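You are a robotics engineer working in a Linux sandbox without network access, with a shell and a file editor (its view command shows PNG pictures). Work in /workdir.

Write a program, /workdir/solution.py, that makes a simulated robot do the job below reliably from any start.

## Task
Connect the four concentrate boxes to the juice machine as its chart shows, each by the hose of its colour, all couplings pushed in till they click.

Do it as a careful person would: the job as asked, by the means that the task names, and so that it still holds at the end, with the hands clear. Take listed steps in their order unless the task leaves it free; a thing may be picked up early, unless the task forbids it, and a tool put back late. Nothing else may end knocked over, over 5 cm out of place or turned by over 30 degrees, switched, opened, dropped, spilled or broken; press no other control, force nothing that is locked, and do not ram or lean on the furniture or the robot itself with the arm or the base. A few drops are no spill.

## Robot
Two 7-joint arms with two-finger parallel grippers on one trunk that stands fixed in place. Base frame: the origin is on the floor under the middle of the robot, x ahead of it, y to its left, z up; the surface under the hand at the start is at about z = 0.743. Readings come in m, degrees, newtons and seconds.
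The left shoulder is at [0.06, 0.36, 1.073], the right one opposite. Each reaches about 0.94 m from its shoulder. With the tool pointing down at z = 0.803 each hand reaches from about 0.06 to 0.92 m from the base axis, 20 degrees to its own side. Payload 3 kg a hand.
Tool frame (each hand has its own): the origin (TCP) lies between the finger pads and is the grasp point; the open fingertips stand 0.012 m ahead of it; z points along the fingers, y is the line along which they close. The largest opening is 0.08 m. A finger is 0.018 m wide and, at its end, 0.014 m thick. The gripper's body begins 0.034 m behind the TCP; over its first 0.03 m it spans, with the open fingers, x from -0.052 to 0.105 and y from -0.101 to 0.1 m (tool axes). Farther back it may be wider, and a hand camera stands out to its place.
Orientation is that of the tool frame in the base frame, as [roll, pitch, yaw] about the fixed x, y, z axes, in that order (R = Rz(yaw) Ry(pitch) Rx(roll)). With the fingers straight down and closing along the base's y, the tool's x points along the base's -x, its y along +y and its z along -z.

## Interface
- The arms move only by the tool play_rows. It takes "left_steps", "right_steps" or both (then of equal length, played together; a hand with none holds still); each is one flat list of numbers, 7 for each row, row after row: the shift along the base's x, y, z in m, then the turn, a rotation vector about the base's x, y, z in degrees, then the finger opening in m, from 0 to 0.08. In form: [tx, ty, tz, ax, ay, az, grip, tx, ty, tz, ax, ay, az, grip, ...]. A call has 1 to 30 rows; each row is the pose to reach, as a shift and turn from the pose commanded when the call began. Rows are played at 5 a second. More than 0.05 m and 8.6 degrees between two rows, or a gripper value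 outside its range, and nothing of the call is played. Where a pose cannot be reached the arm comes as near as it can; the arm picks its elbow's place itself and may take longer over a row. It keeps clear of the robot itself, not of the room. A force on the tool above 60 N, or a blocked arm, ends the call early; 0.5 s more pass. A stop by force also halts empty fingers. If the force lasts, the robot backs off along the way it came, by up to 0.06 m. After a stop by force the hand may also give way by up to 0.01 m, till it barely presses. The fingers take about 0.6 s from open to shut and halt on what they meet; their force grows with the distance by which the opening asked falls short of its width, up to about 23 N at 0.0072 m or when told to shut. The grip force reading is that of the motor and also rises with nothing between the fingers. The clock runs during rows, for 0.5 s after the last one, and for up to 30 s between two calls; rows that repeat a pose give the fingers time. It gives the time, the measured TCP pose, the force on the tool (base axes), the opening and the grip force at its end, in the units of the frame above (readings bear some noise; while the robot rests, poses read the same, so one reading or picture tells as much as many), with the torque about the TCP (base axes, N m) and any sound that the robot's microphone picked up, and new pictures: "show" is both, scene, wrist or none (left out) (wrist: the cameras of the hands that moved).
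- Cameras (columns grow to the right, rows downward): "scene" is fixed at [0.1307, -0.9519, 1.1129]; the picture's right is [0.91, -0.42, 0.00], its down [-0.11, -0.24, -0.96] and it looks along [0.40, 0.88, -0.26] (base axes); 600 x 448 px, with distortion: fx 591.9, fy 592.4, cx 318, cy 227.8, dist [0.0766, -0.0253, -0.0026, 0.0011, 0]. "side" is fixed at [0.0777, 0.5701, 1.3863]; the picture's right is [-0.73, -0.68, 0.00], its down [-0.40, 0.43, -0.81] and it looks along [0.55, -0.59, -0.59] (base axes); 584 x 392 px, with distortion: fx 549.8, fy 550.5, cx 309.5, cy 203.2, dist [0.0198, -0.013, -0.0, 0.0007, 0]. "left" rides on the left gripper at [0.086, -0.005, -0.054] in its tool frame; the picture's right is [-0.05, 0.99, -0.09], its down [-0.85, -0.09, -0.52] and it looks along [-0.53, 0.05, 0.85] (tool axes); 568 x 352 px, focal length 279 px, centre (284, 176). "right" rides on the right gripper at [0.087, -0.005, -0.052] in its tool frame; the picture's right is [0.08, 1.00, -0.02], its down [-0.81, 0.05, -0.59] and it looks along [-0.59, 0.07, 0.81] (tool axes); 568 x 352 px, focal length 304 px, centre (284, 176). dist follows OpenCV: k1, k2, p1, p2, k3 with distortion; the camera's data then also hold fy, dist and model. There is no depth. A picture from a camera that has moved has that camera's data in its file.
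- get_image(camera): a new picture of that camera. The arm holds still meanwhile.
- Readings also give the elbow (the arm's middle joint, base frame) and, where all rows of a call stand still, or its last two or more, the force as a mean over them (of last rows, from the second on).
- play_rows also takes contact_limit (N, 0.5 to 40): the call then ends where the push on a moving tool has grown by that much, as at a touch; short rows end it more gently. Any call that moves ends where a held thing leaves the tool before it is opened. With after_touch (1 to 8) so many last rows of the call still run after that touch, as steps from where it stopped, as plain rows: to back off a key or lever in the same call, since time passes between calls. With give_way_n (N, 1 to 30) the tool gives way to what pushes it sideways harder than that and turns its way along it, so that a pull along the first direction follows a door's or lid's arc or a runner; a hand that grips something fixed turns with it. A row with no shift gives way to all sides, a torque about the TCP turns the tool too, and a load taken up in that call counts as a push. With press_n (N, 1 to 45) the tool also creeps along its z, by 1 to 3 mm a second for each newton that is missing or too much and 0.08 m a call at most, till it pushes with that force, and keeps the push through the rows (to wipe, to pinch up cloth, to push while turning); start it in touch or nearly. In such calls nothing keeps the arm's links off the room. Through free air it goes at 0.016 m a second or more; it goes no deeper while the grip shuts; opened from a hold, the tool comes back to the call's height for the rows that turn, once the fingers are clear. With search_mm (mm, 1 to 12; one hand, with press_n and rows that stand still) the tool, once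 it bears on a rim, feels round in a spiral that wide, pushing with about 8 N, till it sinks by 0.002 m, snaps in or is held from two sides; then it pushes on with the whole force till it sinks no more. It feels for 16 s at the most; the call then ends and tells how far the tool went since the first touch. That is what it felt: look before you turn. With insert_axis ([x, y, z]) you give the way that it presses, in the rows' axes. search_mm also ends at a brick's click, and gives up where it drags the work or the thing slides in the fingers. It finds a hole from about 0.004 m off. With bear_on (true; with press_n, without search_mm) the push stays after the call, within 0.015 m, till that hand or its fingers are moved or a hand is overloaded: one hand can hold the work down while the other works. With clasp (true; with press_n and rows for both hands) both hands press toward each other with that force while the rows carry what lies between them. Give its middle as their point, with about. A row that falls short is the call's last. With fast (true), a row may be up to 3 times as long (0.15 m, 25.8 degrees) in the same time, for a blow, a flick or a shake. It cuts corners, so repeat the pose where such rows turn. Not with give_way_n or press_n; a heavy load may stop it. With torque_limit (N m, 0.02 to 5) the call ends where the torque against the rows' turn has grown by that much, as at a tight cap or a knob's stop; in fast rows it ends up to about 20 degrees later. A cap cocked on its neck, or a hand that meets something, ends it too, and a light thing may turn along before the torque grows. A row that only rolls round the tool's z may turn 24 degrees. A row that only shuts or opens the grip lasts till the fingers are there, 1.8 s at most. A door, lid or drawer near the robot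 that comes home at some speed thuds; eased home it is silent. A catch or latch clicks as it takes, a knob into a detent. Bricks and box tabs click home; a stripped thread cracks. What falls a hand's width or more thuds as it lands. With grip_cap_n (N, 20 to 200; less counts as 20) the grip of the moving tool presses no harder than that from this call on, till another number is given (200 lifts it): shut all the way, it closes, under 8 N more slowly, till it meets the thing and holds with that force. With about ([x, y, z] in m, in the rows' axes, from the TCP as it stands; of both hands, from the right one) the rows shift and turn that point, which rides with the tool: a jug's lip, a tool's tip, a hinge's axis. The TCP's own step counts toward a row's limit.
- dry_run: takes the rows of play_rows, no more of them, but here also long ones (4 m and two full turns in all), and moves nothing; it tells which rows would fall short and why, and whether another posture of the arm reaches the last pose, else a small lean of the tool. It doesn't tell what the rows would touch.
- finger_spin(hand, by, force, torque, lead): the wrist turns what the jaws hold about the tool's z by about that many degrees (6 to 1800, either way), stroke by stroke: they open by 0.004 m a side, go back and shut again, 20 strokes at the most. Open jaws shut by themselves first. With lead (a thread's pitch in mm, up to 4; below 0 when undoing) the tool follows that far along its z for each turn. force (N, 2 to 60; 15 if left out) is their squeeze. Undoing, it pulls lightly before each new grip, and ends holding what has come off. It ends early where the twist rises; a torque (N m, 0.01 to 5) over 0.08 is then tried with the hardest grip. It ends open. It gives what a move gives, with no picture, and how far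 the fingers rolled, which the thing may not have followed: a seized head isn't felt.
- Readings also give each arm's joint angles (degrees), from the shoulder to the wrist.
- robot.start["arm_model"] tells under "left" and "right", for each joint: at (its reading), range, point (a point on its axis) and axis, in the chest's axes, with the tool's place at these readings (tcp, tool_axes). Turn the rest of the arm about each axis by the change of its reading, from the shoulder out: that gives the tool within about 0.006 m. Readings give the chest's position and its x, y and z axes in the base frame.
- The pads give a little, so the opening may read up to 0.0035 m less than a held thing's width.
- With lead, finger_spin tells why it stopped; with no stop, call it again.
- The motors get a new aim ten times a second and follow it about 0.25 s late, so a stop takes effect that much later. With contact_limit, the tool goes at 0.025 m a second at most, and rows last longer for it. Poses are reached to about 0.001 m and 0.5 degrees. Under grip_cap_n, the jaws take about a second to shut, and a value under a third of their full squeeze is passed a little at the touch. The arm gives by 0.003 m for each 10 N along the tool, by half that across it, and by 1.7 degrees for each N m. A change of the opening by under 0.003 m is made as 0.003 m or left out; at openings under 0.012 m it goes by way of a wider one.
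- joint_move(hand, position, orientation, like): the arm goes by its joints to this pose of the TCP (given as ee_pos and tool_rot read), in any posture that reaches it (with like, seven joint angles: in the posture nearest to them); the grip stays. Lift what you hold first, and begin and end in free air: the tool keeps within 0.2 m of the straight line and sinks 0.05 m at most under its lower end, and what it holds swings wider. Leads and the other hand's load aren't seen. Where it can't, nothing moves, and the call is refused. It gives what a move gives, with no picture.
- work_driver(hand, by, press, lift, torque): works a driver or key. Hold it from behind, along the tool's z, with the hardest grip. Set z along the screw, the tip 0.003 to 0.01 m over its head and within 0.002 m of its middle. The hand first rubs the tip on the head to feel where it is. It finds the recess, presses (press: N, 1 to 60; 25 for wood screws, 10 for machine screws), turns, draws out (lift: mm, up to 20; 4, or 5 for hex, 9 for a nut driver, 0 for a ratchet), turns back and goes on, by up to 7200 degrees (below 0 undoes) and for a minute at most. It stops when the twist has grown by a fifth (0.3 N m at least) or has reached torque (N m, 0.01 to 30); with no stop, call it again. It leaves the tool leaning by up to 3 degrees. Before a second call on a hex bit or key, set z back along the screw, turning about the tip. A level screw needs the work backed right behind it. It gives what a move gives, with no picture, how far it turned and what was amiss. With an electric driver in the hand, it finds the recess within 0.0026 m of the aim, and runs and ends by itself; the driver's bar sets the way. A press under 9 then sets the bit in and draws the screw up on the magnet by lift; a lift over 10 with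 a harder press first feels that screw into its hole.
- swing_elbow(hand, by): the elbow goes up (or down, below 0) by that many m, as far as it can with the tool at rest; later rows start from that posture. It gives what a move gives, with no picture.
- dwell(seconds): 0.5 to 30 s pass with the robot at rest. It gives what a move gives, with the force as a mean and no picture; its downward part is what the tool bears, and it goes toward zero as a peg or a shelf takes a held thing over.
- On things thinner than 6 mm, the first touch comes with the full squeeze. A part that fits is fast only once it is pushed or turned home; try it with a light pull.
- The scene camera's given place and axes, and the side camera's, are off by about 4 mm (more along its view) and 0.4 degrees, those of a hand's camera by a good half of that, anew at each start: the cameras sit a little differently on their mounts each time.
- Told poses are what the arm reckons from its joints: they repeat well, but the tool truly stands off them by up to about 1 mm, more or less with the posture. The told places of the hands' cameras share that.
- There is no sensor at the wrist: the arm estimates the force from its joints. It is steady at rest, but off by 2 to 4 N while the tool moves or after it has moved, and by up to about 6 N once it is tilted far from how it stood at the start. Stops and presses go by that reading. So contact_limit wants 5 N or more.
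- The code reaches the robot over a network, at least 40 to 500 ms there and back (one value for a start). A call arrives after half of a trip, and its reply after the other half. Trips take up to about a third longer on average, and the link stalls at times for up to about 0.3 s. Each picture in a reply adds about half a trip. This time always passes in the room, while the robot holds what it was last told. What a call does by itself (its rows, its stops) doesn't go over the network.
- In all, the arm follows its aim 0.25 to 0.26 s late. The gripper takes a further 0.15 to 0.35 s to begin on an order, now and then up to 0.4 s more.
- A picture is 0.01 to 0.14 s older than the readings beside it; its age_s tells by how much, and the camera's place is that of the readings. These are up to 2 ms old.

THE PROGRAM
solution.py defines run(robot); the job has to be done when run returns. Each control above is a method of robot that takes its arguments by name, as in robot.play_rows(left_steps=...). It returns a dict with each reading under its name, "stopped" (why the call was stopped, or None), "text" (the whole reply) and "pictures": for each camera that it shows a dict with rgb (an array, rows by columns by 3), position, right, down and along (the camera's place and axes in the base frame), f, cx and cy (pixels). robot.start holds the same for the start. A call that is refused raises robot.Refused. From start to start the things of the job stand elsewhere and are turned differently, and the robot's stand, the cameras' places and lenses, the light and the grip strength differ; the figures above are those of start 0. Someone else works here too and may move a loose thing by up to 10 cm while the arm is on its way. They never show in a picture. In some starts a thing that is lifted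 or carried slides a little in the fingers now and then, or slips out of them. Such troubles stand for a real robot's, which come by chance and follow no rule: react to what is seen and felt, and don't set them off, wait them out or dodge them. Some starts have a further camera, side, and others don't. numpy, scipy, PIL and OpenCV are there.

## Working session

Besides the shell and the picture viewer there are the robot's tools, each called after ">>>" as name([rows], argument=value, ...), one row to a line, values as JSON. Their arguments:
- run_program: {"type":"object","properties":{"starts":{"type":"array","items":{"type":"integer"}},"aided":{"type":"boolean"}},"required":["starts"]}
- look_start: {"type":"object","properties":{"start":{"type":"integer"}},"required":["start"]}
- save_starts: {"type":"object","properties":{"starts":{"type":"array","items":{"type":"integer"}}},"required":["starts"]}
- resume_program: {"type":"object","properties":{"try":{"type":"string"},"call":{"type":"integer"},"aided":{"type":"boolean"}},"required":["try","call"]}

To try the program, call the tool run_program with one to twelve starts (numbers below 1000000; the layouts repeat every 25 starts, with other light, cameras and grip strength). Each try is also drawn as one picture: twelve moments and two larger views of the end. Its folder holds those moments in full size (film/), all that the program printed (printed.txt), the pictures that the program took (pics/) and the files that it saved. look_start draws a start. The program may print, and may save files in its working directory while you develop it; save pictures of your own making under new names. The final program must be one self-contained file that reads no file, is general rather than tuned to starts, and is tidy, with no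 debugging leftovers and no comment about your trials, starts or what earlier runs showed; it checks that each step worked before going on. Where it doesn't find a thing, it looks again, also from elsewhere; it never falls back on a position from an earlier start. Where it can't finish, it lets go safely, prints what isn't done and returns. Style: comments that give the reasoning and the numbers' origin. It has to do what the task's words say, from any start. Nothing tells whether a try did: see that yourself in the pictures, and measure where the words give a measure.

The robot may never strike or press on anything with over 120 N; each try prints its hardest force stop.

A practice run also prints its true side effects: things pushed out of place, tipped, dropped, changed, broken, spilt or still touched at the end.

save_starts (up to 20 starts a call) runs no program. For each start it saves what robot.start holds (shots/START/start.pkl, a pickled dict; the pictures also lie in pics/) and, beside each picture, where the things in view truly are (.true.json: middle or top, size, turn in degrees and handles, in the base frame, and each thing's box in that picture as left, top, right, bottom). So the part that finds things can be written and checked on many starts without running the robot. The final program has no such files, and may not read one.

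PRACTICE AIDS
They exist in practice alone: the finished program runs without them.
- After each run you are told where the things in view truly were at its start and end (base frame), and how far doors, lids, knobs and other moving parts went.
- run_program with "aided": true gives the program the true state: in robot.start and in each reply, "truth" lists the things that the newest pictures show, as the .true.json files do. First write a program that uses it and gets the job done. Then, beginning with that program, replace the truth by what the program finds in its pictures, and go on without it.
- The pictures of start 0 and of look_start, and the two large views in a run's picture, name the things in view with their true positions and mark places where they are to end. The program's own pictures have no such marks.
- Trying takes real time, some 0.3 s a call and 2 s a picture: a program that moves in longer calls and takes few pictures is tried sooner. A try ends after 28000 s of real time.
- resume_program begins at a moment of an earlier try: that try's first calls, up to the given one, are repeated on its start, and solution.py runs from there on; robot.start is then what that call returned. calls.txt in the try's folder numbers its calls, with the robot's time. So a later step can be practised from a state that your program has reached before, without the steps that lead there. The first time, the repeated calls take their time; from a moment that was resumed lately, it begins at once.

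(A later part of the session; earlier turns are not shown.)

```bash
cd /workdir && cat src/b_see.py src/dev_tail.py; cat dev/build.sh dev/sum.sh dev/seg.sh dev/pv.py; ls dev runs | head -120
```

```text
# ------------------------------------------------------------------------------------ seeing

class View:
    """A hand camera's picture that can be read at points given in a frame."""

    def __init__(self, picture, frame, cast=1.0):
        self.position = frame.local(picture["position"])
        self.axes = np.array([picture["right"], picture["down"], picture["along"]]) @ frame.axes.T
        self.focal, self.centre = picture["f"], np.array([picture["cx"], picture["cy"]])
        rgb = np.asarray(picture["rgb"], np.float32)
        # The colour cast is divided out, less so near 255, where clipping has already removed it.
        self.rgb = np.float32(rgb / (cast + (1 - cast) * (rgb / 255) ** 12))
        self.layers = colour_layers(self.rgb)

    def pixels(self, points):
        seen = (np.asarray(points) - self.position) @ self.axes.T
        return seen[..., :2] / np.maximum(seen[..., 2:], 1e-3) * self.focal + self.centre

    def read(self, points, image=None):
        """The picture, or a layer of its size, at a grid of points; 0 where out of view."""
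        at = np.float32(self.pixels(points))
        return cv2.remap(self.rgb if image is None else image, at, None, cv2.INTER_LINEAR)

    def distance(self, points):
        """How far points are; 10 m more outside the picture or in its last quarter, where the
        fingers are."""
        share = self.pixels(points) / self.rgb.shape[1::-1]
        hidden = ((share < 0) | (share > [1, 0.75])).any(-1)
        return np.linalg.norm(points - self.position, axis=-1) + 10 * hidden

    def blank(self, corners):
        """Take a convex thing out of the colour layers."""
        pixels = np.clip(self.pixels(corners.reshape(-1, 3)), -20000, 20000)
        for layer in self.layers.values():
            cv2.fillConvexPoly(layer, cv2.convexHull(np.int32(pixels)), 0)


def nearest_view(views, point):
    return min(views, key=lambda view: np.linalg.norm(view.position - point))


def paint_at(views, colours, points):
    """How clearly a grid of points has one of these colours, each in the nearest view of it."""
    nearest = np.argmin([view.distance(points) for view in views], 0)
    return np.choose(nearest, [view.read(points, sum(view.layers[name] for name in colours)) for view in views])


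def colour_layers(rgb):
    """For each colour, from 0 to 1, how clearly each pixel has it."""
    hue, saturation, value = cv2.split(cv2.cvtColor(rgb, cv2.COLOR_RGB2HSV))
    vivid = ramp(saturation, 0.08, 0.33) * ramp(saturation * value, 15, 40)
    # Floor tiles and bare cardboard are faintly warm, so warm colours have to be stronger.
    warm = ramp(saturation, 0.12, 0.42) * ramp(saturation * value, 35, 65) * (hue > 10) * (hue < 75)
    # Bright light shifts orange toward yellow, so the border between them rises with it.
    yellow = ramp(hue - 8.5 * ramp(value, 120, 220), 33, 39)
    layers = (warm * (1 - yellow), warm * yellow,
              vivid * (hue >= 75) * (hue < 150), vivid * (hue > 250) * (hue < 320))
    return dict(zip(COLOURS, np.float32(layers)))


def colour_cast(view):
    """A camera's colour cast, from the grey steel of the table."""
    table = view.read(grid(steps(-0.32, -0.08, 0.004), steps(-0.55, 0.55, 0.004), 0))
    high, low = table.max(2), table.min(2)
    grey = table[(low > 0.6 * high) & (high > 60) & (high < 235)]
    return np.median(grey / grey.mean(1, keepdims=True), 0) if len(grey) else 1.0


def main_hue(rgb):
    """The hue of a patch's paint; lettering covers less than half of it."""
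    hue, saturation, value = cv2.split(cv2.cvtColor(rgb, cv2.COLOR_RGB2HSV))
    purity = saturation * value / (value + 40)
    return np.median(hue[purity >= np.median(purity)])


def by_hue(hues):
    """Which of four hues is each colour's, by their order; None unless they are four distinct ones."""
    if len(hues) != len(COLOURS) or np.diff(np.sort(hues)).min() < 8:
        return None
    return dict(zip(COLOURS, np.argsort(hues)))


def match(image, template, mask=None):
    """Normalised correlation of a template at each place where it lies wholly in the image."""
    mask = None if mask is None else np.uint8(mask)
    score = cv2.matchTemplate(image, np.float32(template), cv2.TM_CCOEFF_NORMED, mask=mask)
    return np.where(np.abs(score) <= 1, score, 0)


def cover(image, template):
    """The image's mean under a template, at the same places as match."""
    return cv2.matchTemplate(image, np.float32(template / template.sum()), cv2.TM_CCORR)


def peaks(score, cells_apart, least):
    return np.argwhere((score == ndimage.maximum_filter(score, int(cells_apart))) & (score > least))


def distinct(fits, apart):
    """Of (score, frame) pairs, best first, those that don't lie near a better one."""
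    kept = []
    for score, frame in sorted(fits, key=lambda fit: -fit[0]):
        if all(np.linalg.norm(frame.origin - other.origin) > apart for _, other in kept):
            kept.append((score, frame))
    return kept


def best_of(fits):
    """The frame of the best of some (score, frame) pairs; None if there are none."""
    return max(fits, key=lambda fit: fit[0], default=(0, None))[1]


def padded(offsets, span):
    """The range that a template of this span covers when shifted by each of the offsets."""
    return offsets[0] + span[0] + (span[1] - span[0]) * np.arange(len(offsets) + len(span) - 1)


def fit_chart(views, guess, turns, xs, y_reach, z_reach, step):
    """Machine frames near a guess in which the chart's pattern of ink fits, with their scores."""
    y, z = steps(-0.14, 0.14, step), steps(0.133, 0.359, step)
    Y, Z = np.meshgrid(y, z, indexing="ij")
    off_row = np.min([np.abs(Z - row) for row in ROW_Z], 0)
    off_number, off_label = np.abs(Y - 0.1105), np.abs(Y + 0.056)
    ink = (off_row < 0.0225) & ((off_number < 0.0215) | (off_label < 0.078))
    ink |= (off_row < 0.005) & (np.abs(Y) < 0.13) | (Z > 0.356)  # joining lines, heading
    lettering = (off_row < 0.019) & ((off_number < 0.015) | (off_label < 0.052))
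    ys, zs = steps(-y_reach, y_reach, step), steps(-z_reach, z_reach, step)
    paleness = [view.rgb.min(2) for view in views]  # every ink is dark in some channel
    for turn, x in itertools.product(turns, xs):
        frame = Frame(guess.origin, guess.heading + turn)
        plane = frame.world(grid(CHART_X + x, padded(ys, y), padded(zs, z)))
        score = np.mean([match(view.read(plane, pale), ~ink, ~lettering)
                         for view, pale in zip(views, paleness)], 0)
        for i, j in peaks(score, 0.05 / step, 0.45):
            yield score[i, j], Frame(frame.world([x, ys[i], zs[j]]), frame.heading)


def find_machine(views):
    """The machine's frame, or None if its chart isn't seen."""
    ahead = Frame(np.array([0.78, 0.0, 0.743]))  # within reach, at the told height of the table
    rough = best_of(fit_chart(views, ahead, steps(-30, 30, 6), steps(-0.24, 0.24, 0.012), 0.6, 0.03, 0.005))
    if rough is None:
        return None
    fine = fit_chart(views, rough, steps(-5, 5, 0.5), steps(-0.012, 0.012, 0.002), 0.012, 0.009, 0.0015)
    return best_of(fit for fit in fine if fit[0] > 0.6)


def read_chart(views):
    """The index of the port for each colour, or None if the labels aren't clear."""
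    labels = [grid(CHART_X, steps(-0.13, 0.018, 0.002), z + steps(-0.019, 0.019, 0.002)) for z in ROW_Z]
    return by_hue([main_hue(np.vstack([view.read(label) for view in views])) for label in labels])


def fit_boxes(view, guess, turns, reach, step):
    """Frames near a guess in which a box's top, coloured with a white tape along it, fits."""
    x, y = steps(-0.088, 0.088, step), steps(-0.06, 0.06, step)
    X, Y = np.meshgrid(x, y, indexing="ij")
    top, middle = (np.abs(X) < BOX_DEPTH / 2) & (np.abs(Y) < BOX_WIDTH / 2), np.abs(Y) < 0.021
    shifts = steps(-reach, reach, step)
    # The light comes from above, so a top is paler than the sides, but much brighter.
    value, paleness = view.rgb.max(2), view.rgb.min(2)
    paint = ramp(value - paleness, 10, 45) * value
    for turn in turns:
        frame = Frame(guess.origin, guess.heading + turn)
        plane = frame.world(grid(padded(shifts, x), padded(shifts, y), BOX_HEIGHT))
        painted, pale = view.read(plane, paint), view.read(plane, paleness)
        score = (match(painted, top & ~middle) + match(pale, top & middle, top | middle)) / 2
        score *= ramp(cover(painted, top & ~middle), 0, 80)
        for i, j in peaks(score, 0.1 / step, 0.45):
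            yield score[i, j], Frame(frame.world([shifts[i], shifts[j], 0]), frame.heading)


def box_hue(view, box):
    """A number that orders boxes as their colours. Glare blurs the tops' orange and yellow, which
    the sides keep apart at 24 and 44 degrees; other hues there may be reflections."""
    x, y, _ = box.local(view.position)
    across, band = steps(-0.045, 0.045, 0.003), steps(0.115, 0.175, 0.003)
    side = (grid(np.sign(x) * BOX_DEPTH / 2, across, band) if abs(x) > abs(y)
            else grid(across, np.sign(y) * BOX_WIDTH / 2, band))
    top = grid(across, [-0.045, -0.037, -0.03, 0.03, 0.037, 0.045], BOX_HEIGHT)
    top_hue, side_hue = (main_hue(view.read(box.world(patch))) for patch in (top, side))
    return max(top_hue, 60) + min(side_hue, 45)


def find_boxes(views):
    """By colour, the frame under each box's middle, with x from its socket to its back; None
    unless all four are seen."""
    rough = [fit for view in views
             for fit in fit_boxes(view, Frame(np.zeros(3)), steps(-90, 80, 10), 0.7, 0.008)]
    fine = [fit for _, guess in distinct(rough, 0.1)[:6]
            for fit in fit_boxes(nearest_view(views, guess.origin), guess, steps(-10, 10, 1), 0.018, 0.001)]
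    # A box's ends look alike from above; the socket is in the one toward the table's front.
    boxes = [Frame(box.origin, wrap(box.heading, 180)) for score, box in distinct(fine, 0.1)[:4] if score > 0.6]
    order = by_hue([box_hue(nearest_view(views, box.origin), box) for box in boxes])
    log('boxes', ' | '.join('%.2f h%.0f %.3f %.3f %.0f' % (s, box_hue(nearest_view(views, b.origin), b), *b.origin[:2], wrap(b.heading, 180)) for s, b in sorted(distinct(fine, .1), key=lambda f: -f[1].origin[1])))  #dev
    return order and {colour: boxes[index] for colour, index in order.items()}


def fit_couplings(view, colour, middle, headings, x_reach, y_reach, step):
    """Frames in a level area in which a coupling of a colour fits, with their scores. A
    coupling's frame lies in the middle of its hexagon and heads for the nipple."""
    span = steps(-0.042, 0.042, step)
    xs, ys = steps(-x_reach, x_reach, step), steps(-y_reach, y_reach, step)
    image = view.read(middle + grid(padded(xs, span), padded(ys, span), 0), view.layers[colour])
    scores = []
    for heading in headings:
        X, Y, _ = np.moveaxis(Frame(np.zeros(3), heading).local(grid(span, span, 0)), -1, 0)
        hexagon = ramp(HEX_LENGTH / 2 - np.abs(X), -step, step) * ramp(0.0102 - np.abs(Y), -step, step)
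        # Behind the hexagon come 10 mm of bare ferrule, then the hose; the nipple is white.
        hose = (X < -0.025) * ramp(HOSE_WIDTH / 2 - np.abs(Y), -0.002, 0.002)
        near = (X > -0.04) & (X < 0.034) & (np.abs(Y) < np.where(np.abs(X) < 0.024, 0.017, 0.008))
        near &= (np.abs(X) > 0.015) | (np.abs(Y) > 0.004)  # the upper flat may glare white
        scores.append(match(image, hexagon + hose, near) * ramp(cover(image, hexagon * near), 0.1, 0.3))
    best, which = np.max(scores, 0), np.argmax(scores, 0)
    for i, j in peaks(best, 0.03 / step, 0.55):
        yield best[i, j], Frame(middle + [xs[i], ys[j], 0], headings[which[i, j]])


def find_socket(view, guess):
    """The socket near a guess, a pale ring of 23 mm round a dark hole, or None."""
    step = 0.0005
    span, ys, zs = (steps(-reach, reach, step) for reach in (0.014, 0.02, 0.012))
    radius = np.hypot(*np.meshgrid(span, span))
    ring = ramp(radius, 0.004, 0.006) * ramp(radius, 0.0125, 0.0105)
    face = view.read(guess.world(grid(0, padded(ys, span), padded(zs, span))), view.rgb.min(2))
    score = match(face, ring, radius < 0.014)
    log('socket %.2f' % score.max(), [(round(ys[i], 4), round(zs[j], 4)) for i, j in np.argwhere(score == score.max())])  #dev
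    return best_of((score[i, j], Frame(guess.world([0, ys[i], 0]), guess.heading))
                   for i, j in peaks(score, len(ys), 0.55))


def is_filled(views, colour, hole):
    """Whether a coupling of a colour stands out of a hole. Only the rear of its hexagon counts,
    since a socket has a halo of the same colour."""
    rear = hole.world(grid(steps(-0.028, -0.02, 0.002), steps(-0.024, 0.024, 0.002), 0))
    log('  filled', colour, '%.2f' % cover(paint_at(views, [colour], rear), np.ones((5, 7))).max())  #dev
    return cover(paint_at(views, [colour], rear), np.ones((5, 7))).max() > 0.22


def trace_hose(views, colour, coupling):
    """Points 1 cm apart from a coupling's middle along its hose, as far as that is seen."""
    points = list(coupling.world(grid(-steps(0, 0.03, 0.01), 0, 0)))
    heading, unseen = coupling.heading + 180, 0
    turns, ahead = steps(-45, 45, 3), steps(0.006, 0.03, 0.003)
    while len(points) < 100 * HOSE_LENGTH and unseen < 5:  # other hoses hide a few cm at most
        rays = points[-1] + direction(heading + turns)[:, None] * ahead[:, None]
        support = np.average(paint_at(views, [colour], rays), 1, 1 / ahead) - np.abs(turns) / 300
        unseen = 0 if support.max() > 0.2 else unseen + 1
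        heading += 0 if unseen else turns[support.argmax()]
        points.append(points[-1] + 0.01 * direction(heading))
    return np.array(points[:len(points) - unseen])




import sys, pickle, time
_out = sys.stdout
_log = open('log.txt', 'w', buffering=1)
_n = [0, 0]
np.set_printoptions(precision=4, suppress=True, linewidth=200)
def log(*a): print(*a, file=_log)
def trace_call(arms, paths, options, final=True):
    l = arms.last; _n[1] += 1
    extra = [x[:150] for x in l['text'].split('\n') if not x.startswith(('left', 'right', 'chest', 'clock', 'pictures', 'truth', 'stop')) or 'reach' in x[:40] or 'clear' in x[:80]]
    options = {k: round(v) for k, v in options.items() if k not in ('insert_axis', 'about')}
    for h in paths:
        p = arms.pose(h)
        miss = np.linalg.norm(paths[h][-1].at - p.at) if len(paths[h]) and final else 0
        log(f"  c{_n[1]} t{l['clock']} {h[0]}", p.at, '%.0f %.0f %.0f' % (p.heading, p.tilt, p.roll), 'F', l[h + '_force'], 'g', l[h + '_finger_gap'], 'J', ' '.join('%d' % l[h + '_joint angles'][k] for k in (2, 4, 5, 6)),
            'MISS %.3f' % miss if miss > .004 and not l['stopped'] else '', {k: v for k, v in options.items() if k != 'insert_axis'} or '', (l['stopped'] or '').split('): ')[-1][:60], extra or '')
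def trace_picture(arms, hand, reply):
    _n[0] += 1; _n[1] += 1
    log(f'  c{_n[1]} real {time.strftime("%H:%M:%S")} picture p{_n[0]:03d}_{hand}')
    pickle.dump({'pic': reply['pictures'][hand], 'truth': reply.get('truth'), 'state': {k: v for k, v in arms.last.items() if k not in ('pictures', 'truth')}, 'note': dict(NOTE)}, open(f'p{_n[0]:03d}_{hand}.pkl', 'wb'))
NOTE = {}

Pose.__repr__ = lambda p: '(%.3f %.3f %.4f h%d t%d)' % (*p.at, wrap(p.heading), p.tilt)
End.__repr__ = lambda e: e.colour + '/' + e.goal
Grip.__repr__ = lambda g: f'{g.hand} {g.pose}' + (f' -> {g.set_down}' if g.set_down else '')
def resumed(robot, origin, heading):
    if 'arm_model' not in robot.start:
        robot.start['arm_model'] = pickle.load(open('/workdir/shots/0/start.pkl','rb'))['arm_model']
    b = Bench(Arms(robot)); b.arms.frame = Frame(np.array(origin), heading)
    for h in HANDS: b.arms.opening[h] = round(b.arms.gap(h), 3)
    return b
#!/bin/bash
# dev build: sources + logging tail (+ optional extra file); "final" strips the dev lines
cd /workdir
if [ "$1" = final ]; then
  cat src/[a-z]_*.py | grep -v '#dev$' | sed -e :a -e '/^\n*$/{$d;N;ba' -e '}' > solution.py
else
  cat src/[a-z]_*.py src/dev_tail.py $1 > solution.py
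fi
python -m py_compile solution.py && wc -l solution.py; rm -rf __pycache__
#!/bin/bash
# one line per step of each try
for d in runs/$1*; do echo "== $d $(grep -oE 'real [0-9:]+' $d/log.txt | sed -n '1p;$p' | tr '\n' ' ') untwist $(grep -c untwist $d/log.txt) reach $(grep -c 'out of reach' $d/log.txt)"
python - $d <<'PY'
import sys,re
out=[];c=''
for l in open(sys.argv[1]+'/log.txt'):
    m=re.match(r'  c(\d+)',l)
    if m: c=m[1]
    if l.startswith('plan'): out.append('P'+l[5:6].strip())
    elif l.startswith('NEXT'): w=l.split(); out.append('| c%s %s'%(c,'none' if w[1]=='None' else w[1][0]+w[1].split('/')[1][0]))
    elif l.startswith('GRIP'): out.append(l.split()[1][0].upper()+('free' if '->' in l else ''))
    elif l.startswith('take failed'): out.append('TAKE!')
    elif l.startswith('  depth'): out.append('+' if 'True' in l else '-')
    elif l.startswith('plug') and 'NONE' in l: out.append('NONE!')
    elif l.startswith('closer') and '[]' in l: out.append('GONE!')
    elif l.startswith('NOTE'): out.append(l[5:].strip())
    elif 'out of reach' in l: out.append('reach%s!'%c)
    elif 'passed its limit' in l: out.append('OVER%s!'%c)
    elif re.search('left the|slip|thud',l): out.append('slip%s!'%c)
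print(' '.join(out))
PY
done
#!/bin/bash
# log lines of a try from one call to another
awk -v a=$2 -v b=$3 '{ if (match($1,/^c[0-9]+$/)) c=substr($1,2)+0; if (c>=a && c<=b) print }' runs/$1/log.txt | sed -E 's/ real [0-9:]+ picture//; s/ t[0-9]+\.[0-9] / /; s/([ [-])0\./\1./g' | dev/short.sh ${4:-200}
# python dev/pv.py RUNDIR cols scale n1 n2 ... : montage of the program's pictures, turned upright
from lib import *
ims=[]
for n in sys.argv[4:]:
    d=sys.argv[1]
    if ':' in n: d,n=n.split(':'); d=sys.argv[1].split('_')[0]+'_start'+d
    f=glob.glob('runs/%s/p%03d_*.pkl'%(d,int(n)))[0]; im=np.ascontiguousarray(bgr(load(f)['pic']['rgb'],.85)[::-1,::-1])
    cv2.putText(im,f[5:-4],(3,14),0,.5,(0,255,255),1); ims.append(im)
mont(ims,'view/a.png',int(sys.argv[2]),float(sys.argv[3]))
dev:
base.py
build.sh
data.py
ed.py
exp.py
geo.py
lib.py
mock.py
mont.py
odd.sh
plan_view.py
plugs.py
pv.py
resumed.py
run_push.py
seg.sh
short.sh
stats.py
sum.sh
t1.py
t2.py
t3.py
t4.py
t5.py
t6.py
t7.py
t8.py
t9.py

runs:
002_start8
004_start3
005_start3
006_start103
006_start128
006_start28
006_start3
006_start53
006_start78
007_start103
007_start153
007_start28
007_start3
007_start53
007_start78
008_start103
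008_start153
008_start28
008_start3
008_start53
009_start200
009_start202
009_start204
009_start206
009_start208
009_start213
009_start216
009_start218
009_start219
009_start220
009_start222
009_start224
010_start103
010_start153
010_start28
010_start3
010_start53
010_start78
011_start301
011_start305
011_start307
011_start309
011_start310
011_start311
011_start312
011_start314
011_start315
011_start317
011_start321
012_start202
012_start206
012_start208
012_start216
012_start219
012_start224
012_start305
012_start315
013_start202
013_start206
013_start224
013_start305
013_start310
013_start315
014_start315
015_start315
016_start202
016_start206
016_start216
016_start224
017_start224
018_start206
019_start200
019_start204
019_start206
019_start208
019_start213
019_start216
019_start219
019_start224
019_start301
019_start305
019_start310
019_start315
020_start200
020_start204
020_start224
020_start310
021_start200
021_start224
```

View /workdir/start0/pics/000_scene.png

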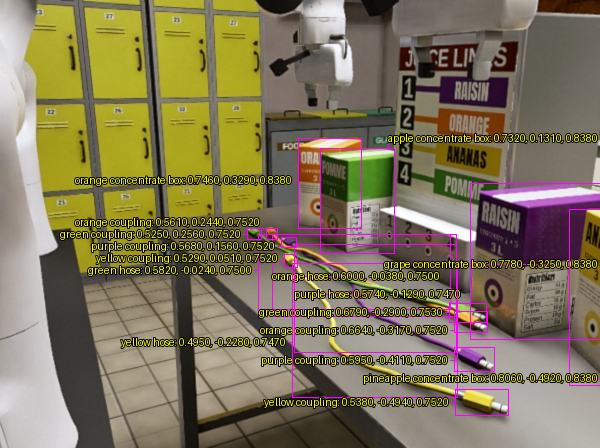

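```bash
cd /workdir && dev/sum.sh 019 | cut -c1-1300; cat dev/lib.py dev/short.sh dev/ed.py; cat dev/mock.py dev/t4.py
```

```text
== runs/019_start200 real 10:34:03 real 10:59:30  untwist 4 reach 1
Po Pp Pg Py Py | c59 gm Lfree | c74 pb R - - - + | c97 pm Rfree | c111 pm R - - - - regrip + unseen {purple/machine} | c138 pm GONE! unseen {purple/machine} | c146 ob Lfree | c162 ob Lfree OVER174! unseen {purple/machine} | c179 ob Lfree unseen {purple/machine} | c196 om Lfree unseen {purple/machine} | c210 om L + unseen {purple/machine, orange/machine} | c228 om GONE! unseen {purple/machine} | c236 gm L - + reach252! unseen {purple/machine} | c255 gb R + unseen {purple/machine} | c275 yb R + unseen {purple/machine} | c294 ym Rfree unseen {purple/machine} | c308 ym R - + unseen {purple/machine} | c327 pm GONE! unseen {purple/machine} | c335 pm GONE! | c343 ob L +
== runs/019_start204 real 10:34:28 real 11:08:20  untwist 9 reach 0
Po Py Py Pp OVER39! | c51 yb Lfree | c67 yb R - - + | c89 ym Rfree | c104 ym R - - - + | c126 ob L - - - - regrip + | c156 om Rfree | c170 om Lfree | c184 om Lfree | c198 pb Rfree | c216 pb R - - + | c238 pm Rfree TAKE! Pg Pg | c274 pm Lfree | c288 pm Lfree | c302 gm R - - + | c322 gb L - - - - regrip + | c351 pm Rfree | c365 pm Rfree | c379 pm Rfree | c393 om L - - + | c413 pm L - - - +
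== runs/019_start206 real 10:33:38 real 10:35:39  untwist 0 reach 9
Pg Py Po Py reach27! reach28! reach28! reach30! reach30! reach33! reach33! reach36! reach36!
== runs/019_start208 real 10:34:04 real 11:06:34  untwist 7 reach 5
Po Py Po Pp P | c45 pb reach48! reach48! Lfree reach50! reach50! TAKE! P | c58 pb Lfree | c74 ob L + | c94 om Lfree | c108 om L + | c126 pb R - + | c146 pm Rfree | c160 pm L - - + unseen {purple/box} | c180 yb R NONE! Pp Pp Pp Pp Pp Pp Pp P | c259 yb R NONE! P | c280 yb R NONE! P | c300 ym R + | c319 gm R + unseen {green/machine} | c338 gb Lfree unseen {green/machine, yellow/machine} | c354 gb R + reach371! unseen {green/machine} | c374 gm GONE! P unseen {green/machine, yellow/machine} | c382 gm GONE! P unseen {green/machine} | c390 gm GONE! P unseen {green/machine, yellow/machine} | c398 ym Lfree TAKE! P unseen {green/machine, yellow/machine} | c413 ym Rfree TAKE! P unseen {green/machine} | c427 gm Rfree TAKE! P unseen {green/machine} | c441 gm Lfree TAKE! P | c455 yb R NONE! P unseen {green/machine, yellow/machine} | c475 yb R OVER484! NONE! P | c495 yb R OVER504! NONE! P unseen {green/machine} | c515 gm GONE!
== runs/019_start213 real 10:34:28 real 11:12:06  untwist 4 reach 1
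Po Pp Pg Py Po Po P | c61 ob Lfree | c77 ob L NONE! P | c98 ob L NONE! P | c119 om Rfree slip126! | c131 om Rfree | c145 om R - - - + | c167 pb Rfree | c183 pb R - - - + | c206 pm Rfree | c220 pm Lfree | c234 pm R - - + | c254 ym R - - - - regrip + | c282 yb Rfree | c298 yb R - - - - regrip + unseen {yellow/box} | c327 gb R - - - + reach347! unseen {yellow/box} | c350 gm Rfree | c364 gm R - - - - regrip + unseen {yellow/box} | c390 ob Lfree TAKE! P | c406 ob Lfree | c422 ob L NONE! P | c442 ob L NONE! P | c462 ob L NONE! P | c482 ob L OVER491! NONE! P | c502 ob L NONE! P | c522 ob L NONE! P | c542 ob L NONE!
== runs/019_start216 real 10:33:41 real 11:09:59  untwist 5 reach 6
Po Py Po Py Pg Pp Pg Pg | c84 pm Rfree | c98 pm R - - + | c118 pb Rfree TAKE! | c134 pb R TAKE! | c149 pb R - - + | c171 ob reach172! reach172! reach174! reach174! Rfree reach176! reach176! TAKE! | c184 ob Lfree | c200 ob L - - + | c222 om Lfree | c236 om R - - - - regrip + | c262 gm R + | c280 gb Lfree | c296 gb L - - - + | c319 yb Rfree | c335 yb R - - - - - - - - - - NONE! | c387 yb R - - + | c409 ym R - - +
== runs/019_start219 real 10:33:40 real 10:57:18  untwist 2 reach 20
Po Py OVER24! Pg Pg OVER43! Po Po | c76 ob Lfree | c93 ob L - - - - regrip OVER115! NONE! Py Pp | c146 ob Lfree | c162 om Lfree | c176 om L + | c194 pb R + | c214 pm Rfree | c228 pm Rfree | c242 pm Rfree | c256 ym L slip264! + | c274 yb GONE! | c284 yb reach285! reach285! GONE! | c294 pm R + | c312 ob GONE! | c322 yb reach323! reach323! GONE! | c332 yb reach333! reach333! GONE! | c343 yb reach344! reach344! GONE! | c353 yb reach354! reach354! GONE! | c363 yb reach364! reach364! GONE! | c373 yb reach374! reach374! GONE! | c383 yb reach384! reach384! GONE! | c393 yb reach394! reach394! GONE! | c403 yb reach404! reach404! GONE!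 | c413 yb GONE! | c423 none | c429 ob GONE!
== runs/019_start224 real 10:33:59 real 11:07:06  untwist 2 reach 0
Po Py Po Pp Pg Py Py | c66 pm R - - + | c86 pb Rfree | c102 pb R - - - + | c125 om Rfree | c139 om L - - - - regrip + | c166 ym L - - - - regrip + | c193 ob Lfree | c209 ob Lfree | c226 ob Rfree | c242 yb R - - - - regrip - - - + | c282 gb R - - - - regrip NONE! | c317 gb Rfree | c333 gb R - - - - regrip + | c362 gm L - - - - regrip + | c389 ob Lfree | c405 ob L - - - +
== runs/019_start301 real 10:34:01 real 11:02:50  untwist 2 reach 7
Po Py Pg | c39 pm Lfree | c53 om Lfree | c67 ob Lfree slip77! slip78! | c83 ob L - - + | c105 om R - - + | c125 ym L - + | c144 yb Rfree TAKE! Pg | c168 yb Rfree | c184 yb Rfree | c200 gb L - - + | c222 gm L - - + reach239! | c242 yb reach243! reach243! Lfree TAKE! | c258 yb reach259! reach259! Lfree TAKE! | c274 yb reach275! reach275! Lfree | c290 yb Lfree | c306 yb R - + | c327 none | c333 none | c340 none | c346 none
== runs/019_start305 real 10:34:24 real 10:55:41  untwist 4 reach 0
Po Pp Pg Py | c51 ob Lfree | c67 ob L - - + | c89 om Lfree | c103 om L - - + | c123 yb R - - + | c145 ym Rfree | c159 ym R - - + | c179 pm R - - + | c199 pb R - - + | c221 gb R - - + | c243 gm Rfree | c257 gm R - - +
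== runs/019_start310 real 10:33:41 real 11:20:58  untwist 5 reach 8
Pg Pp Pp OVER28! Py | c49 ob reach51! reach51! Rfree TAKE! | c66 ob reach67! reach67! Rfree | c82 om Lfree | c98 ob Lfree | c114 om Lfree | c128 om Lfree | c142 pb L - - - - - - - - - - regrip NONE! Pp | c204 pm L - - - - - - - - - - regrip + | c250 pb Lfree | c266 pb R - - - + | c289 yb reach290! reach290! Lfree | c305 yb R - - - - regrip + unseen {yellow/box} | c334 yb reach335! reach335! | c342 ym Rfree TAKE! | c356 ym Rfree | c370 ym Lfree TAKE! | c383 gm R - - - - regrip + | c410 gb Rfree | c428 gb L - - - + | c451 ym Lfree | c465 ym R - - - - regrip + | c492 om Rfree | c507 om L - - - - regrip + | c534 ob Lfree | c550 ob L - - - +
== runs/019_start315 real 10:34:23 real 10:51:49  untwist 5 reach 0
Po Pp Pg Py Py Py Py Py Py Py Py Py | c133 yb R + | c153 ym Rfree | c167 ym Rfree | c181 ym R - - + | c200 pm R + | c219 pb Rfree | c235 pb Rfree unseen {yellow/box} | c252 pb Rfree unseen {yellow/box} | c268 om Rfree TAKE!
import sys; sys.path.insert(0,"dev")
from data import *
for f in sorted(glob.glob('src/[a-z]_*.py')): exec(compile(open(f).read(),f,'exec'))
exec(''.join(l for l in open('src/dev_tail.py') if '__repr__' in l))
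from mont import mont
log=print; NOTE={}
np.set_printoptions(precision=4, suppress=True, linewidth=200)
BGR=dict(zip(COLOURS,((0,110,255),(0,210,210),(0,170,0),(200,0,160))))
class FakeRobot: start=pickle.load(open('shots/0/start.pkl','rb'))
def load(f): return pickle.load(open(f,'rb'))
def bgr(rgb,g=.7): return cv2.cvtColor(np.uint8(255*(np.clip(np.asarray(rgb),0,255)/255)**g),cv2.COLOR_RGB2BGR)
#!/bin/bash
sed -E "s/hand out of reach, approached as far as the arm can: //; s/\(1 is at the shoulder\)//; s/the force on the tool changed by as much as was asked; the c/TOUCH/; s/the force on the tool passed its limit at ([0-9]+) N \(the reading./OVER\1/; s/'contact_limit': /cl/; s/'press_n': /pr/; s/'give_way_n': /gw/; s/'search_mm': /se/; s/it sank and bears again, or is held from two sides/SANK/; s/np.float64//g; s/the (left|right) tool went since the first touch/went/; s/ +/ /g; s/, /,/g" | cut -c1-${1:-170}
def sub(f,*pairs):
    f='src/'+f if '/' not in f else f
    s=open(f).read()
    for a,b in zip(pairs[::2],pairs[1::2]):
        assert s.count(a)==1,(f,a,s.count(a)); s=s.replace(a,b)
    open(f,'w').write(s)
def between(f,a,b,new):
    """replace from a up to (not including) b"""
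    f='src/'+f; s=open(f).read(); assert s.count(a)==1,(a,s.count(a)); i=s.index(a); j=s.index(b,i+len(a)) if b else len(s)
    open(f,'w').write(s[:i]+new+s[j:])
# smoke test of solution.py: a robot that obeys exactly and shows the nearest stored picture
import sys,os,glob,pickle,runpy,numpy as np
from scipy.spatial.transform import Rotation as R
d='/workdir/runs/'+(sys.argv[1] if len(sys.argv)>1 else '019_start305'); N=int(sys.argv[2]) if len(sys.argv)>2 else 150
P=[(f.split('_')[-1][:-4],pickle.load(open(f,'rb'))['pic']) for f in sorted(glob.glob(d+'/p*.pkl'))]
class Done(BaseException): pass
class Robot:
    class Refused(Exception): pass
    def __init__(s): s.start=pickle.load(open('/workdir/shots/0/start.pkl','rb')); s.s=dict(s.start); s.i=0; s.n=0; s.rng=np.random.default_rng(0)
    def play_rows(s,**k):
        s.n+=1
        if s.n>N: raise Done
        s.s=dict(s.s,stopped=None,text='')
        for h in('left','right'):
            if h+'_steps' in k:
                A=np.reshape(k[h+'_steps'],(-1,7)); r=A[-1]; assert len(A)<=30 and np.isfinite(A).all() and (0<=A[:,6]).all() and (A[:,6]<=.08).all()
                B=np.vstack([np.zeros(7),A]); assert np.linalg.norm(np.diff(B[:,:3],axis=0),axis=1).max()<=.05; Q=R.from_rotvec(B[:,3:6],degrees=True); assert np.degrees((Q[1:]*Q[:-1].inv()).magnitude()).max()<8.6
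                s.s[h+'_ee_pos']=list(s.s[h+'_ee_pos']+r[:3]); s.s[h+'_tool_rot']=list((R.from_rotvec(r[3:6],degrees=True)*R.from_euler('xyz',s.s[h+'_tool_rot'],degrees=True)).as_euler('xyz',degrees=True)); s.s[h+'_finger_gap']=max(r[6],.017)
        import json; json.dumps(k)
        if 'press_n' in k and s.rng.random()<.25: s.s['text']='heard: snap'
        return s.s
    def joint_move(s,**k): return s.s
    def swing_elbow(s,**k): return s.s
    def get_image(s,camera):
        at=R.from_euler('xyz',s.s[camera+'_tool_rot'],degrees=True); pos=at.apply([.086,-.005,-.053])+s.s[camera+'_ee_pos']; al=at.apply([-.55,0,.83])
        s.i=j=min((j for j in range(len(P)) if P[j][0]==camera),key=lambda j:np.linalg.norm(P[j][1]['position']-pos)+.3*np.linalg.norm(P[j][1]['along']-al)+.002*abs(j-s.i-2))
        return dict(s.s,pictures={camera:P[j][1]})
os.makedirs('/tmp/mock',exist_ok=True); os.chdir('/tmp/mock')
try: runpy.run_path('/workdir/solution.py')['run'](Robot()); print('returned')
except Done: print('ok, cut off')
from lib import *
B=pickle.load(open('view/boxes.pkl','rb')); ims=[]
for k,(m,bs) in B.items():
    a=Arms(FakeRobot); a.frame=Frame(*m); boxes={c:Frame(*b) for c,b in bs.items()}; ports=dict(zip(COLOURS,(1,2,3,0)))
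    im=np.full((170,600,3),255,np.uint8); px=lambda p:(int(300-p[1]*480),int(100-p[0]*480))
    def draw(b,c,t=1): cv2.polylines(im,[np.array([px(b.world([i*.08,j*.0525,0])) for i,j in((1,1),(1,-1),(-1,-1),(-1,1))])],True,c,t)
    cv2.line(im,px((.162,.46)),px((.162,-.46)),(0,0,0)); cv2.rectangle(im,px((.049,.154)),px((.3,-.154)),(0,0,0))
    for c in boxes: draw(boxes[c],BGR[c],2)
    line=k; t0=time.time()
    for mv in(('orange','green'),('yellow','purple')):
        P=plan_pushes(a,boxes,mv,ports,[]); line+=' ||'
        for n,p in enumerate(P):
            boxes[p.colour]=p.result; draw(p.result,BGR[p.colour]); cv2.polylines(im,[np.array([px(q.at) for q in p.path])],False,(255,0,0)); cv2.putText(im,str(n+1),px(p.path[0].at),0,.4,(0,0,0))
            line+=' %s%sz%d>%d'%(p.colour[0],' *'[p.opening>.02],100*p.path[0].at[2],p.result.heading)
        if not all(is_backed(boxes[c].origin,boxes[c].heading) for c in mv): line+=' FAIL'
    print(line,'%.1fs'%(time.time()-t0)); cv2.putText(im,k,(280,20),0,.5,(0,0,0)); ims.append(im)
mont(ims,'view/b.png',3,1)
```

```bash
cd /workdir && for s in 208 213 315 206; do echo "=== $s"; grep -E '^(boxes|plan)' runs/019_start$s/log.txt | sed -E 's/0\.[0-9][0-9] h[0-9]+ //g; s/([ -])0\./\1./g' | head -$([ $s = 315 ] && echo 24 || echo 13); done
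```

```text
=== 208
boxes .017 .419 -56 | .049 .211 3 | .033 -.227 7 | -.000 -.454 -77
plan orange z8* n41 > -.065 .341 1 ; orange z17 n31 > .080 .342 1
plan yellow z8 n30 > .071 -.370 -49 ; purple z8* n8 > .058 -.225 1 ; yellow z17 n34 > .086 -.449 0 ; yellow z8 n8 > .082 -.427 -5 ; yellow z8 n4 > .085 -.432 -2
boxes -.017 .382 -33 | .049 .211 3 | .032 -.227 7 | .080 -.416 -54
plan orange z17 n32 > .084 .329 -1
plan purple z11 n9 > .062 -.225 0
boxes .078 .325 -1 | .049 .211 2 | .061 -.223 -1 | .081 -.415 -54
plan 
boxes .079 .324 -1 | .050 .210 2 | .061 -.223 -1 | .081 -.416 -54
plan 
boxes .081 .324 0 | .050 .211 2 | .081 -.240 9 | .080 -.416 -54
plan purple z8 n6 > .073 -.231 2
boxes .080 .324 0 | .050 .211 2 | .082 -.240 8 | .081 -.416 -54
=== 213
boxes .067 .480 25 | .008 .232 1 | .026 -.222 -30 | .022 -.399 12
plan orange z8 n22 > .051 .382 29 ; orange z8* n21 > .082 .426 2 ; green z8 n16 > .078 .233 1
plan purple z17 n25 > .083 -.270 -1 ; yellow z8 n16 > .081 -.393 -1
boxes .069 .451 39 | .009 .232 1 | .082 -.269 -2 | .022 -.399 12
plan green z8 n16 > .079 .233 1
plan yellow z8 n16 > .081 -.393 -1
boxes .069 .451 39 | .075 .233 1 | .082 -.269 -2 | .080 -.393 -2
plan orange z8 n5 > .070 .442 43
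boxes .071 .447 43 | .074 .233 1 | .081 -.269 -2 | .080 -.393 -2
plan orange z8 n5 > .073 .439 47
boxes .074 .442 47 | .074 .233 1 | .082 -.269 -2 | .080 -.393 -2
plan 
boxes .073 .442 47 | .076 .230 2 | .079 -.269 -2 | .078 -.393 -2
=== 315
boxes .063 .393 11 | .066 .250 18 | .050 -.223 9 | .058 -.452 -25
plan orange z8 n10 > .083 .408 1 ; green z8 n13 > .083 .274 2
plan purple z8 n7 > .062 -.213 2 ; yellow z8 n13 > .068 -.409 -38 ; yellow z8 n10 > .068 -.369 -40 ; yellow z8* n27 > .081 -.432 -1
boxes .078 .400 1 | .066 .250 18 | .059 -.218 3 | .058 -.452 -25
plan green z8 n13 > .083 .274 2
plan yellow z8 n13 > .068 -.409 -38 ; yellow z8 n10 > .068 -.369 -40 ; yellow z8* n27 > .081 -.432 -1
boxes .077 .400 1 | .078 .265 1 | .059 -.217 3 | .066 -.413 -43
plan yellow z8 n12 > .069 -.364 -47 ; yellow z8* n31 > .081 -.438 -1
boxes .077 .400 1 | .078 .265 1 | .059 -.217 3 | .068 -.386 -48
plan yellow z8 n7 > .069 -.362 -45 ; yellow z8* n30 > .084 -.432 -2
boxes .077 .400 1 | .078 .266 1 | .059 -.217 3 | .068 -.386 -48
plan yellow z8 n7 > .069 -.362 -45 ; yellow z8* n30 > .084 -.432 -2
boxes .077 .400 1 | .078 .265 1 | .059 -.217 3 | .068 -.386 -48
plan yellow z8 n7 > .069 -.362 -45 ; yellow z8* n30 > .084 -.432 -2
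boxes .077 .400 1 | .078 .265 1 | .059 -.217 3 | .068 -.386 -48
plan yellow z17 n5 > .071 -.400 -49 ; yellow z17 n5 > .070 -.413 -47 ; yellow z8 n11 > .069 -.368 -42 ; yellow z8* n28 > .081 -.434 -1
boxes .078 .400 1 | .079 .265 1 | .059 -.217 3 | .068 -.386 -48
plan yellow z8 n7 > .069 -.362 -45 ; yellow z8* n30 > .084 -.432 -2
boxes .077 .400 1 | .078 .265 1 | .059 -.217 3 | .068 -.386 -48
plan yellow z17 n5 > .071 -.400 -49 ; yellow z17 n5 > .070 -.413 -47 ; yellow z8 n11 > .069 -.368 -42 ; yellow z8* n28 > .081 -.434 -1
boxes .077 .400 1 | .078 .265 1 | .059 -.217 3 | .068 -.386 -48
plan yellow z8* n33 > .083 -.465 0 ; yellow z8 n5 > .084 -.472 5 ; yellow z8* n13 > .078 -.433 -7 ; yellow z8* n5 > .075 -.425 -11 ; yellow z8* n5 > .072 -.417 -16 ; yellow z8 n5 > .070 -.409 -21 ; yellow z8 n5 > .068 -.398 -25 ; yellow z8 n17 > .081 -.435 -2
boxes .078 .400 1 | .079 .265 1 | .059 -.218 3 | .075 -.437 -6
boxes .075 .399 1 | .076 .265 1 | .056 -.217 3
=== 206
boxes .042 .475 60 | .032 .272 25 | .014 -.244 -10 | .049 -.457 -32
plan green z17 n21 > .081 .309 2 ; orange z11* n22 > .050 .534 31 ; orange z8 n26 > .028 .422 17 ; orange z8* n18 > .083 .442 -0 ; orange z8 n3 > .083 .438 1
plan yellow z8 n18 > .076 -.401 -10 ; yellow z8 n7 > .082 -.413 -2 ; purple z8 n20 > .084 -.268 -1
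boxes .041 .475 60 | .087 .310 3 | .013 -.244 -10 | .064 -.398 -11
plan orange z11* n22 > .049 .534 31 ; orange z8 n27 > .025 .418 17 ; orange z8* n17 > .082 .434 2
plan yellow z8 n9 > .081 -.410 -2 ; purple z8 n20 > .083 -.268 -1
boxes 
boxes .108 .300 0
boxes .100 .303 1 | .015 -.245 -11 | .066 -.399 -11
```

```bash
cd /workdir && timeout 560 python dev/t4.py 2>&1 | tail -25; nproc; free -g | head -2
```

```text
200 || o z8>1 g z8>-1 || p z11>-1 y z8>-23 y*z8>-1 1.8s
202 || o z8>18 o*z8>1 g z8>0 || y z8>-1 p*z8>-1 1.5s
204 || o*z8>-1 g*z11>1 || y z8>-13 y*z8>-1 p z8>0 1.5s
206 || g z17>0 o*z11>29 o z8>16 o*z8>1 || y z8>-9 y z8>-1 p z8>-1 7.6s
208 || o*z8>0 g z8>1 o z17>0 || y z8>-48 p z11>0 y z8>-47 y z17>-1 3.4s
213 || o z8>28 o*z8>1 g z8>1 || p z17>-1 y z8>-1 1.5s
216 || o z8>19 o z8>1 g*z11>-1 || y z8>-26 y*z8>0 p z8>0 1.8s
218 || g z8>-1 o z8>1 || p z8>0 y z8>1 1.2s
219 || o z8>25 o*z8>1 g z8>-1 || y z8>-8 y*z8>-1 p z8>0 1.8s
220 || g z17>1 o z8>14 o z8>1 || p z8>0 y z8>1 1.5s
222 || o z17>0 g z8>1 || y z8>0 p z11>0 1.2s
224 || o*z8>8 o z17>1 g z8>1 || y z8>-22 p z17>-1 y z8>-17 y*z8>0 2.8s
301 || o z8>15 o z8>1 g z8>1 || y z17>1 p*z11>1 1.5s
305 || o*z8>0 g z8>1 || p z11>0 y z8>1 1.2s
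307 || g z8>1 o z8>-1 || y z8>1 p z8>-1 1.2s
309 || g z8>1 o z11>0 || p*z8>-1 y z17>0 1.2s
310 || o*z8>-1 g*z11>0 || p z11>0 y z17>1 1.2s
311 || g z17>0 o z8>-1 || y z8>-1 0.9s
312 || g z8>1 o z8>0 || y z17>1 p*z8>1 1.2s
314 || o z8>0 g z8>0 || y z8>-1 p z17>-1 1.3s
315 || o z8>1 g z8>1 || p z8>1 y z8>-35 y z8>-46 y*z8>-1 3.7s
317 || g z8>0 o z8>1 || p z8>-1 y z8>0 1.2s
321 || o z8>24 o*z8>0 g z8>1 || p z8>-1 y z8>1 1.5s
2
               total        used        free      shared  buff/cache   available
Mem:               3           0           3           0           0           3
```

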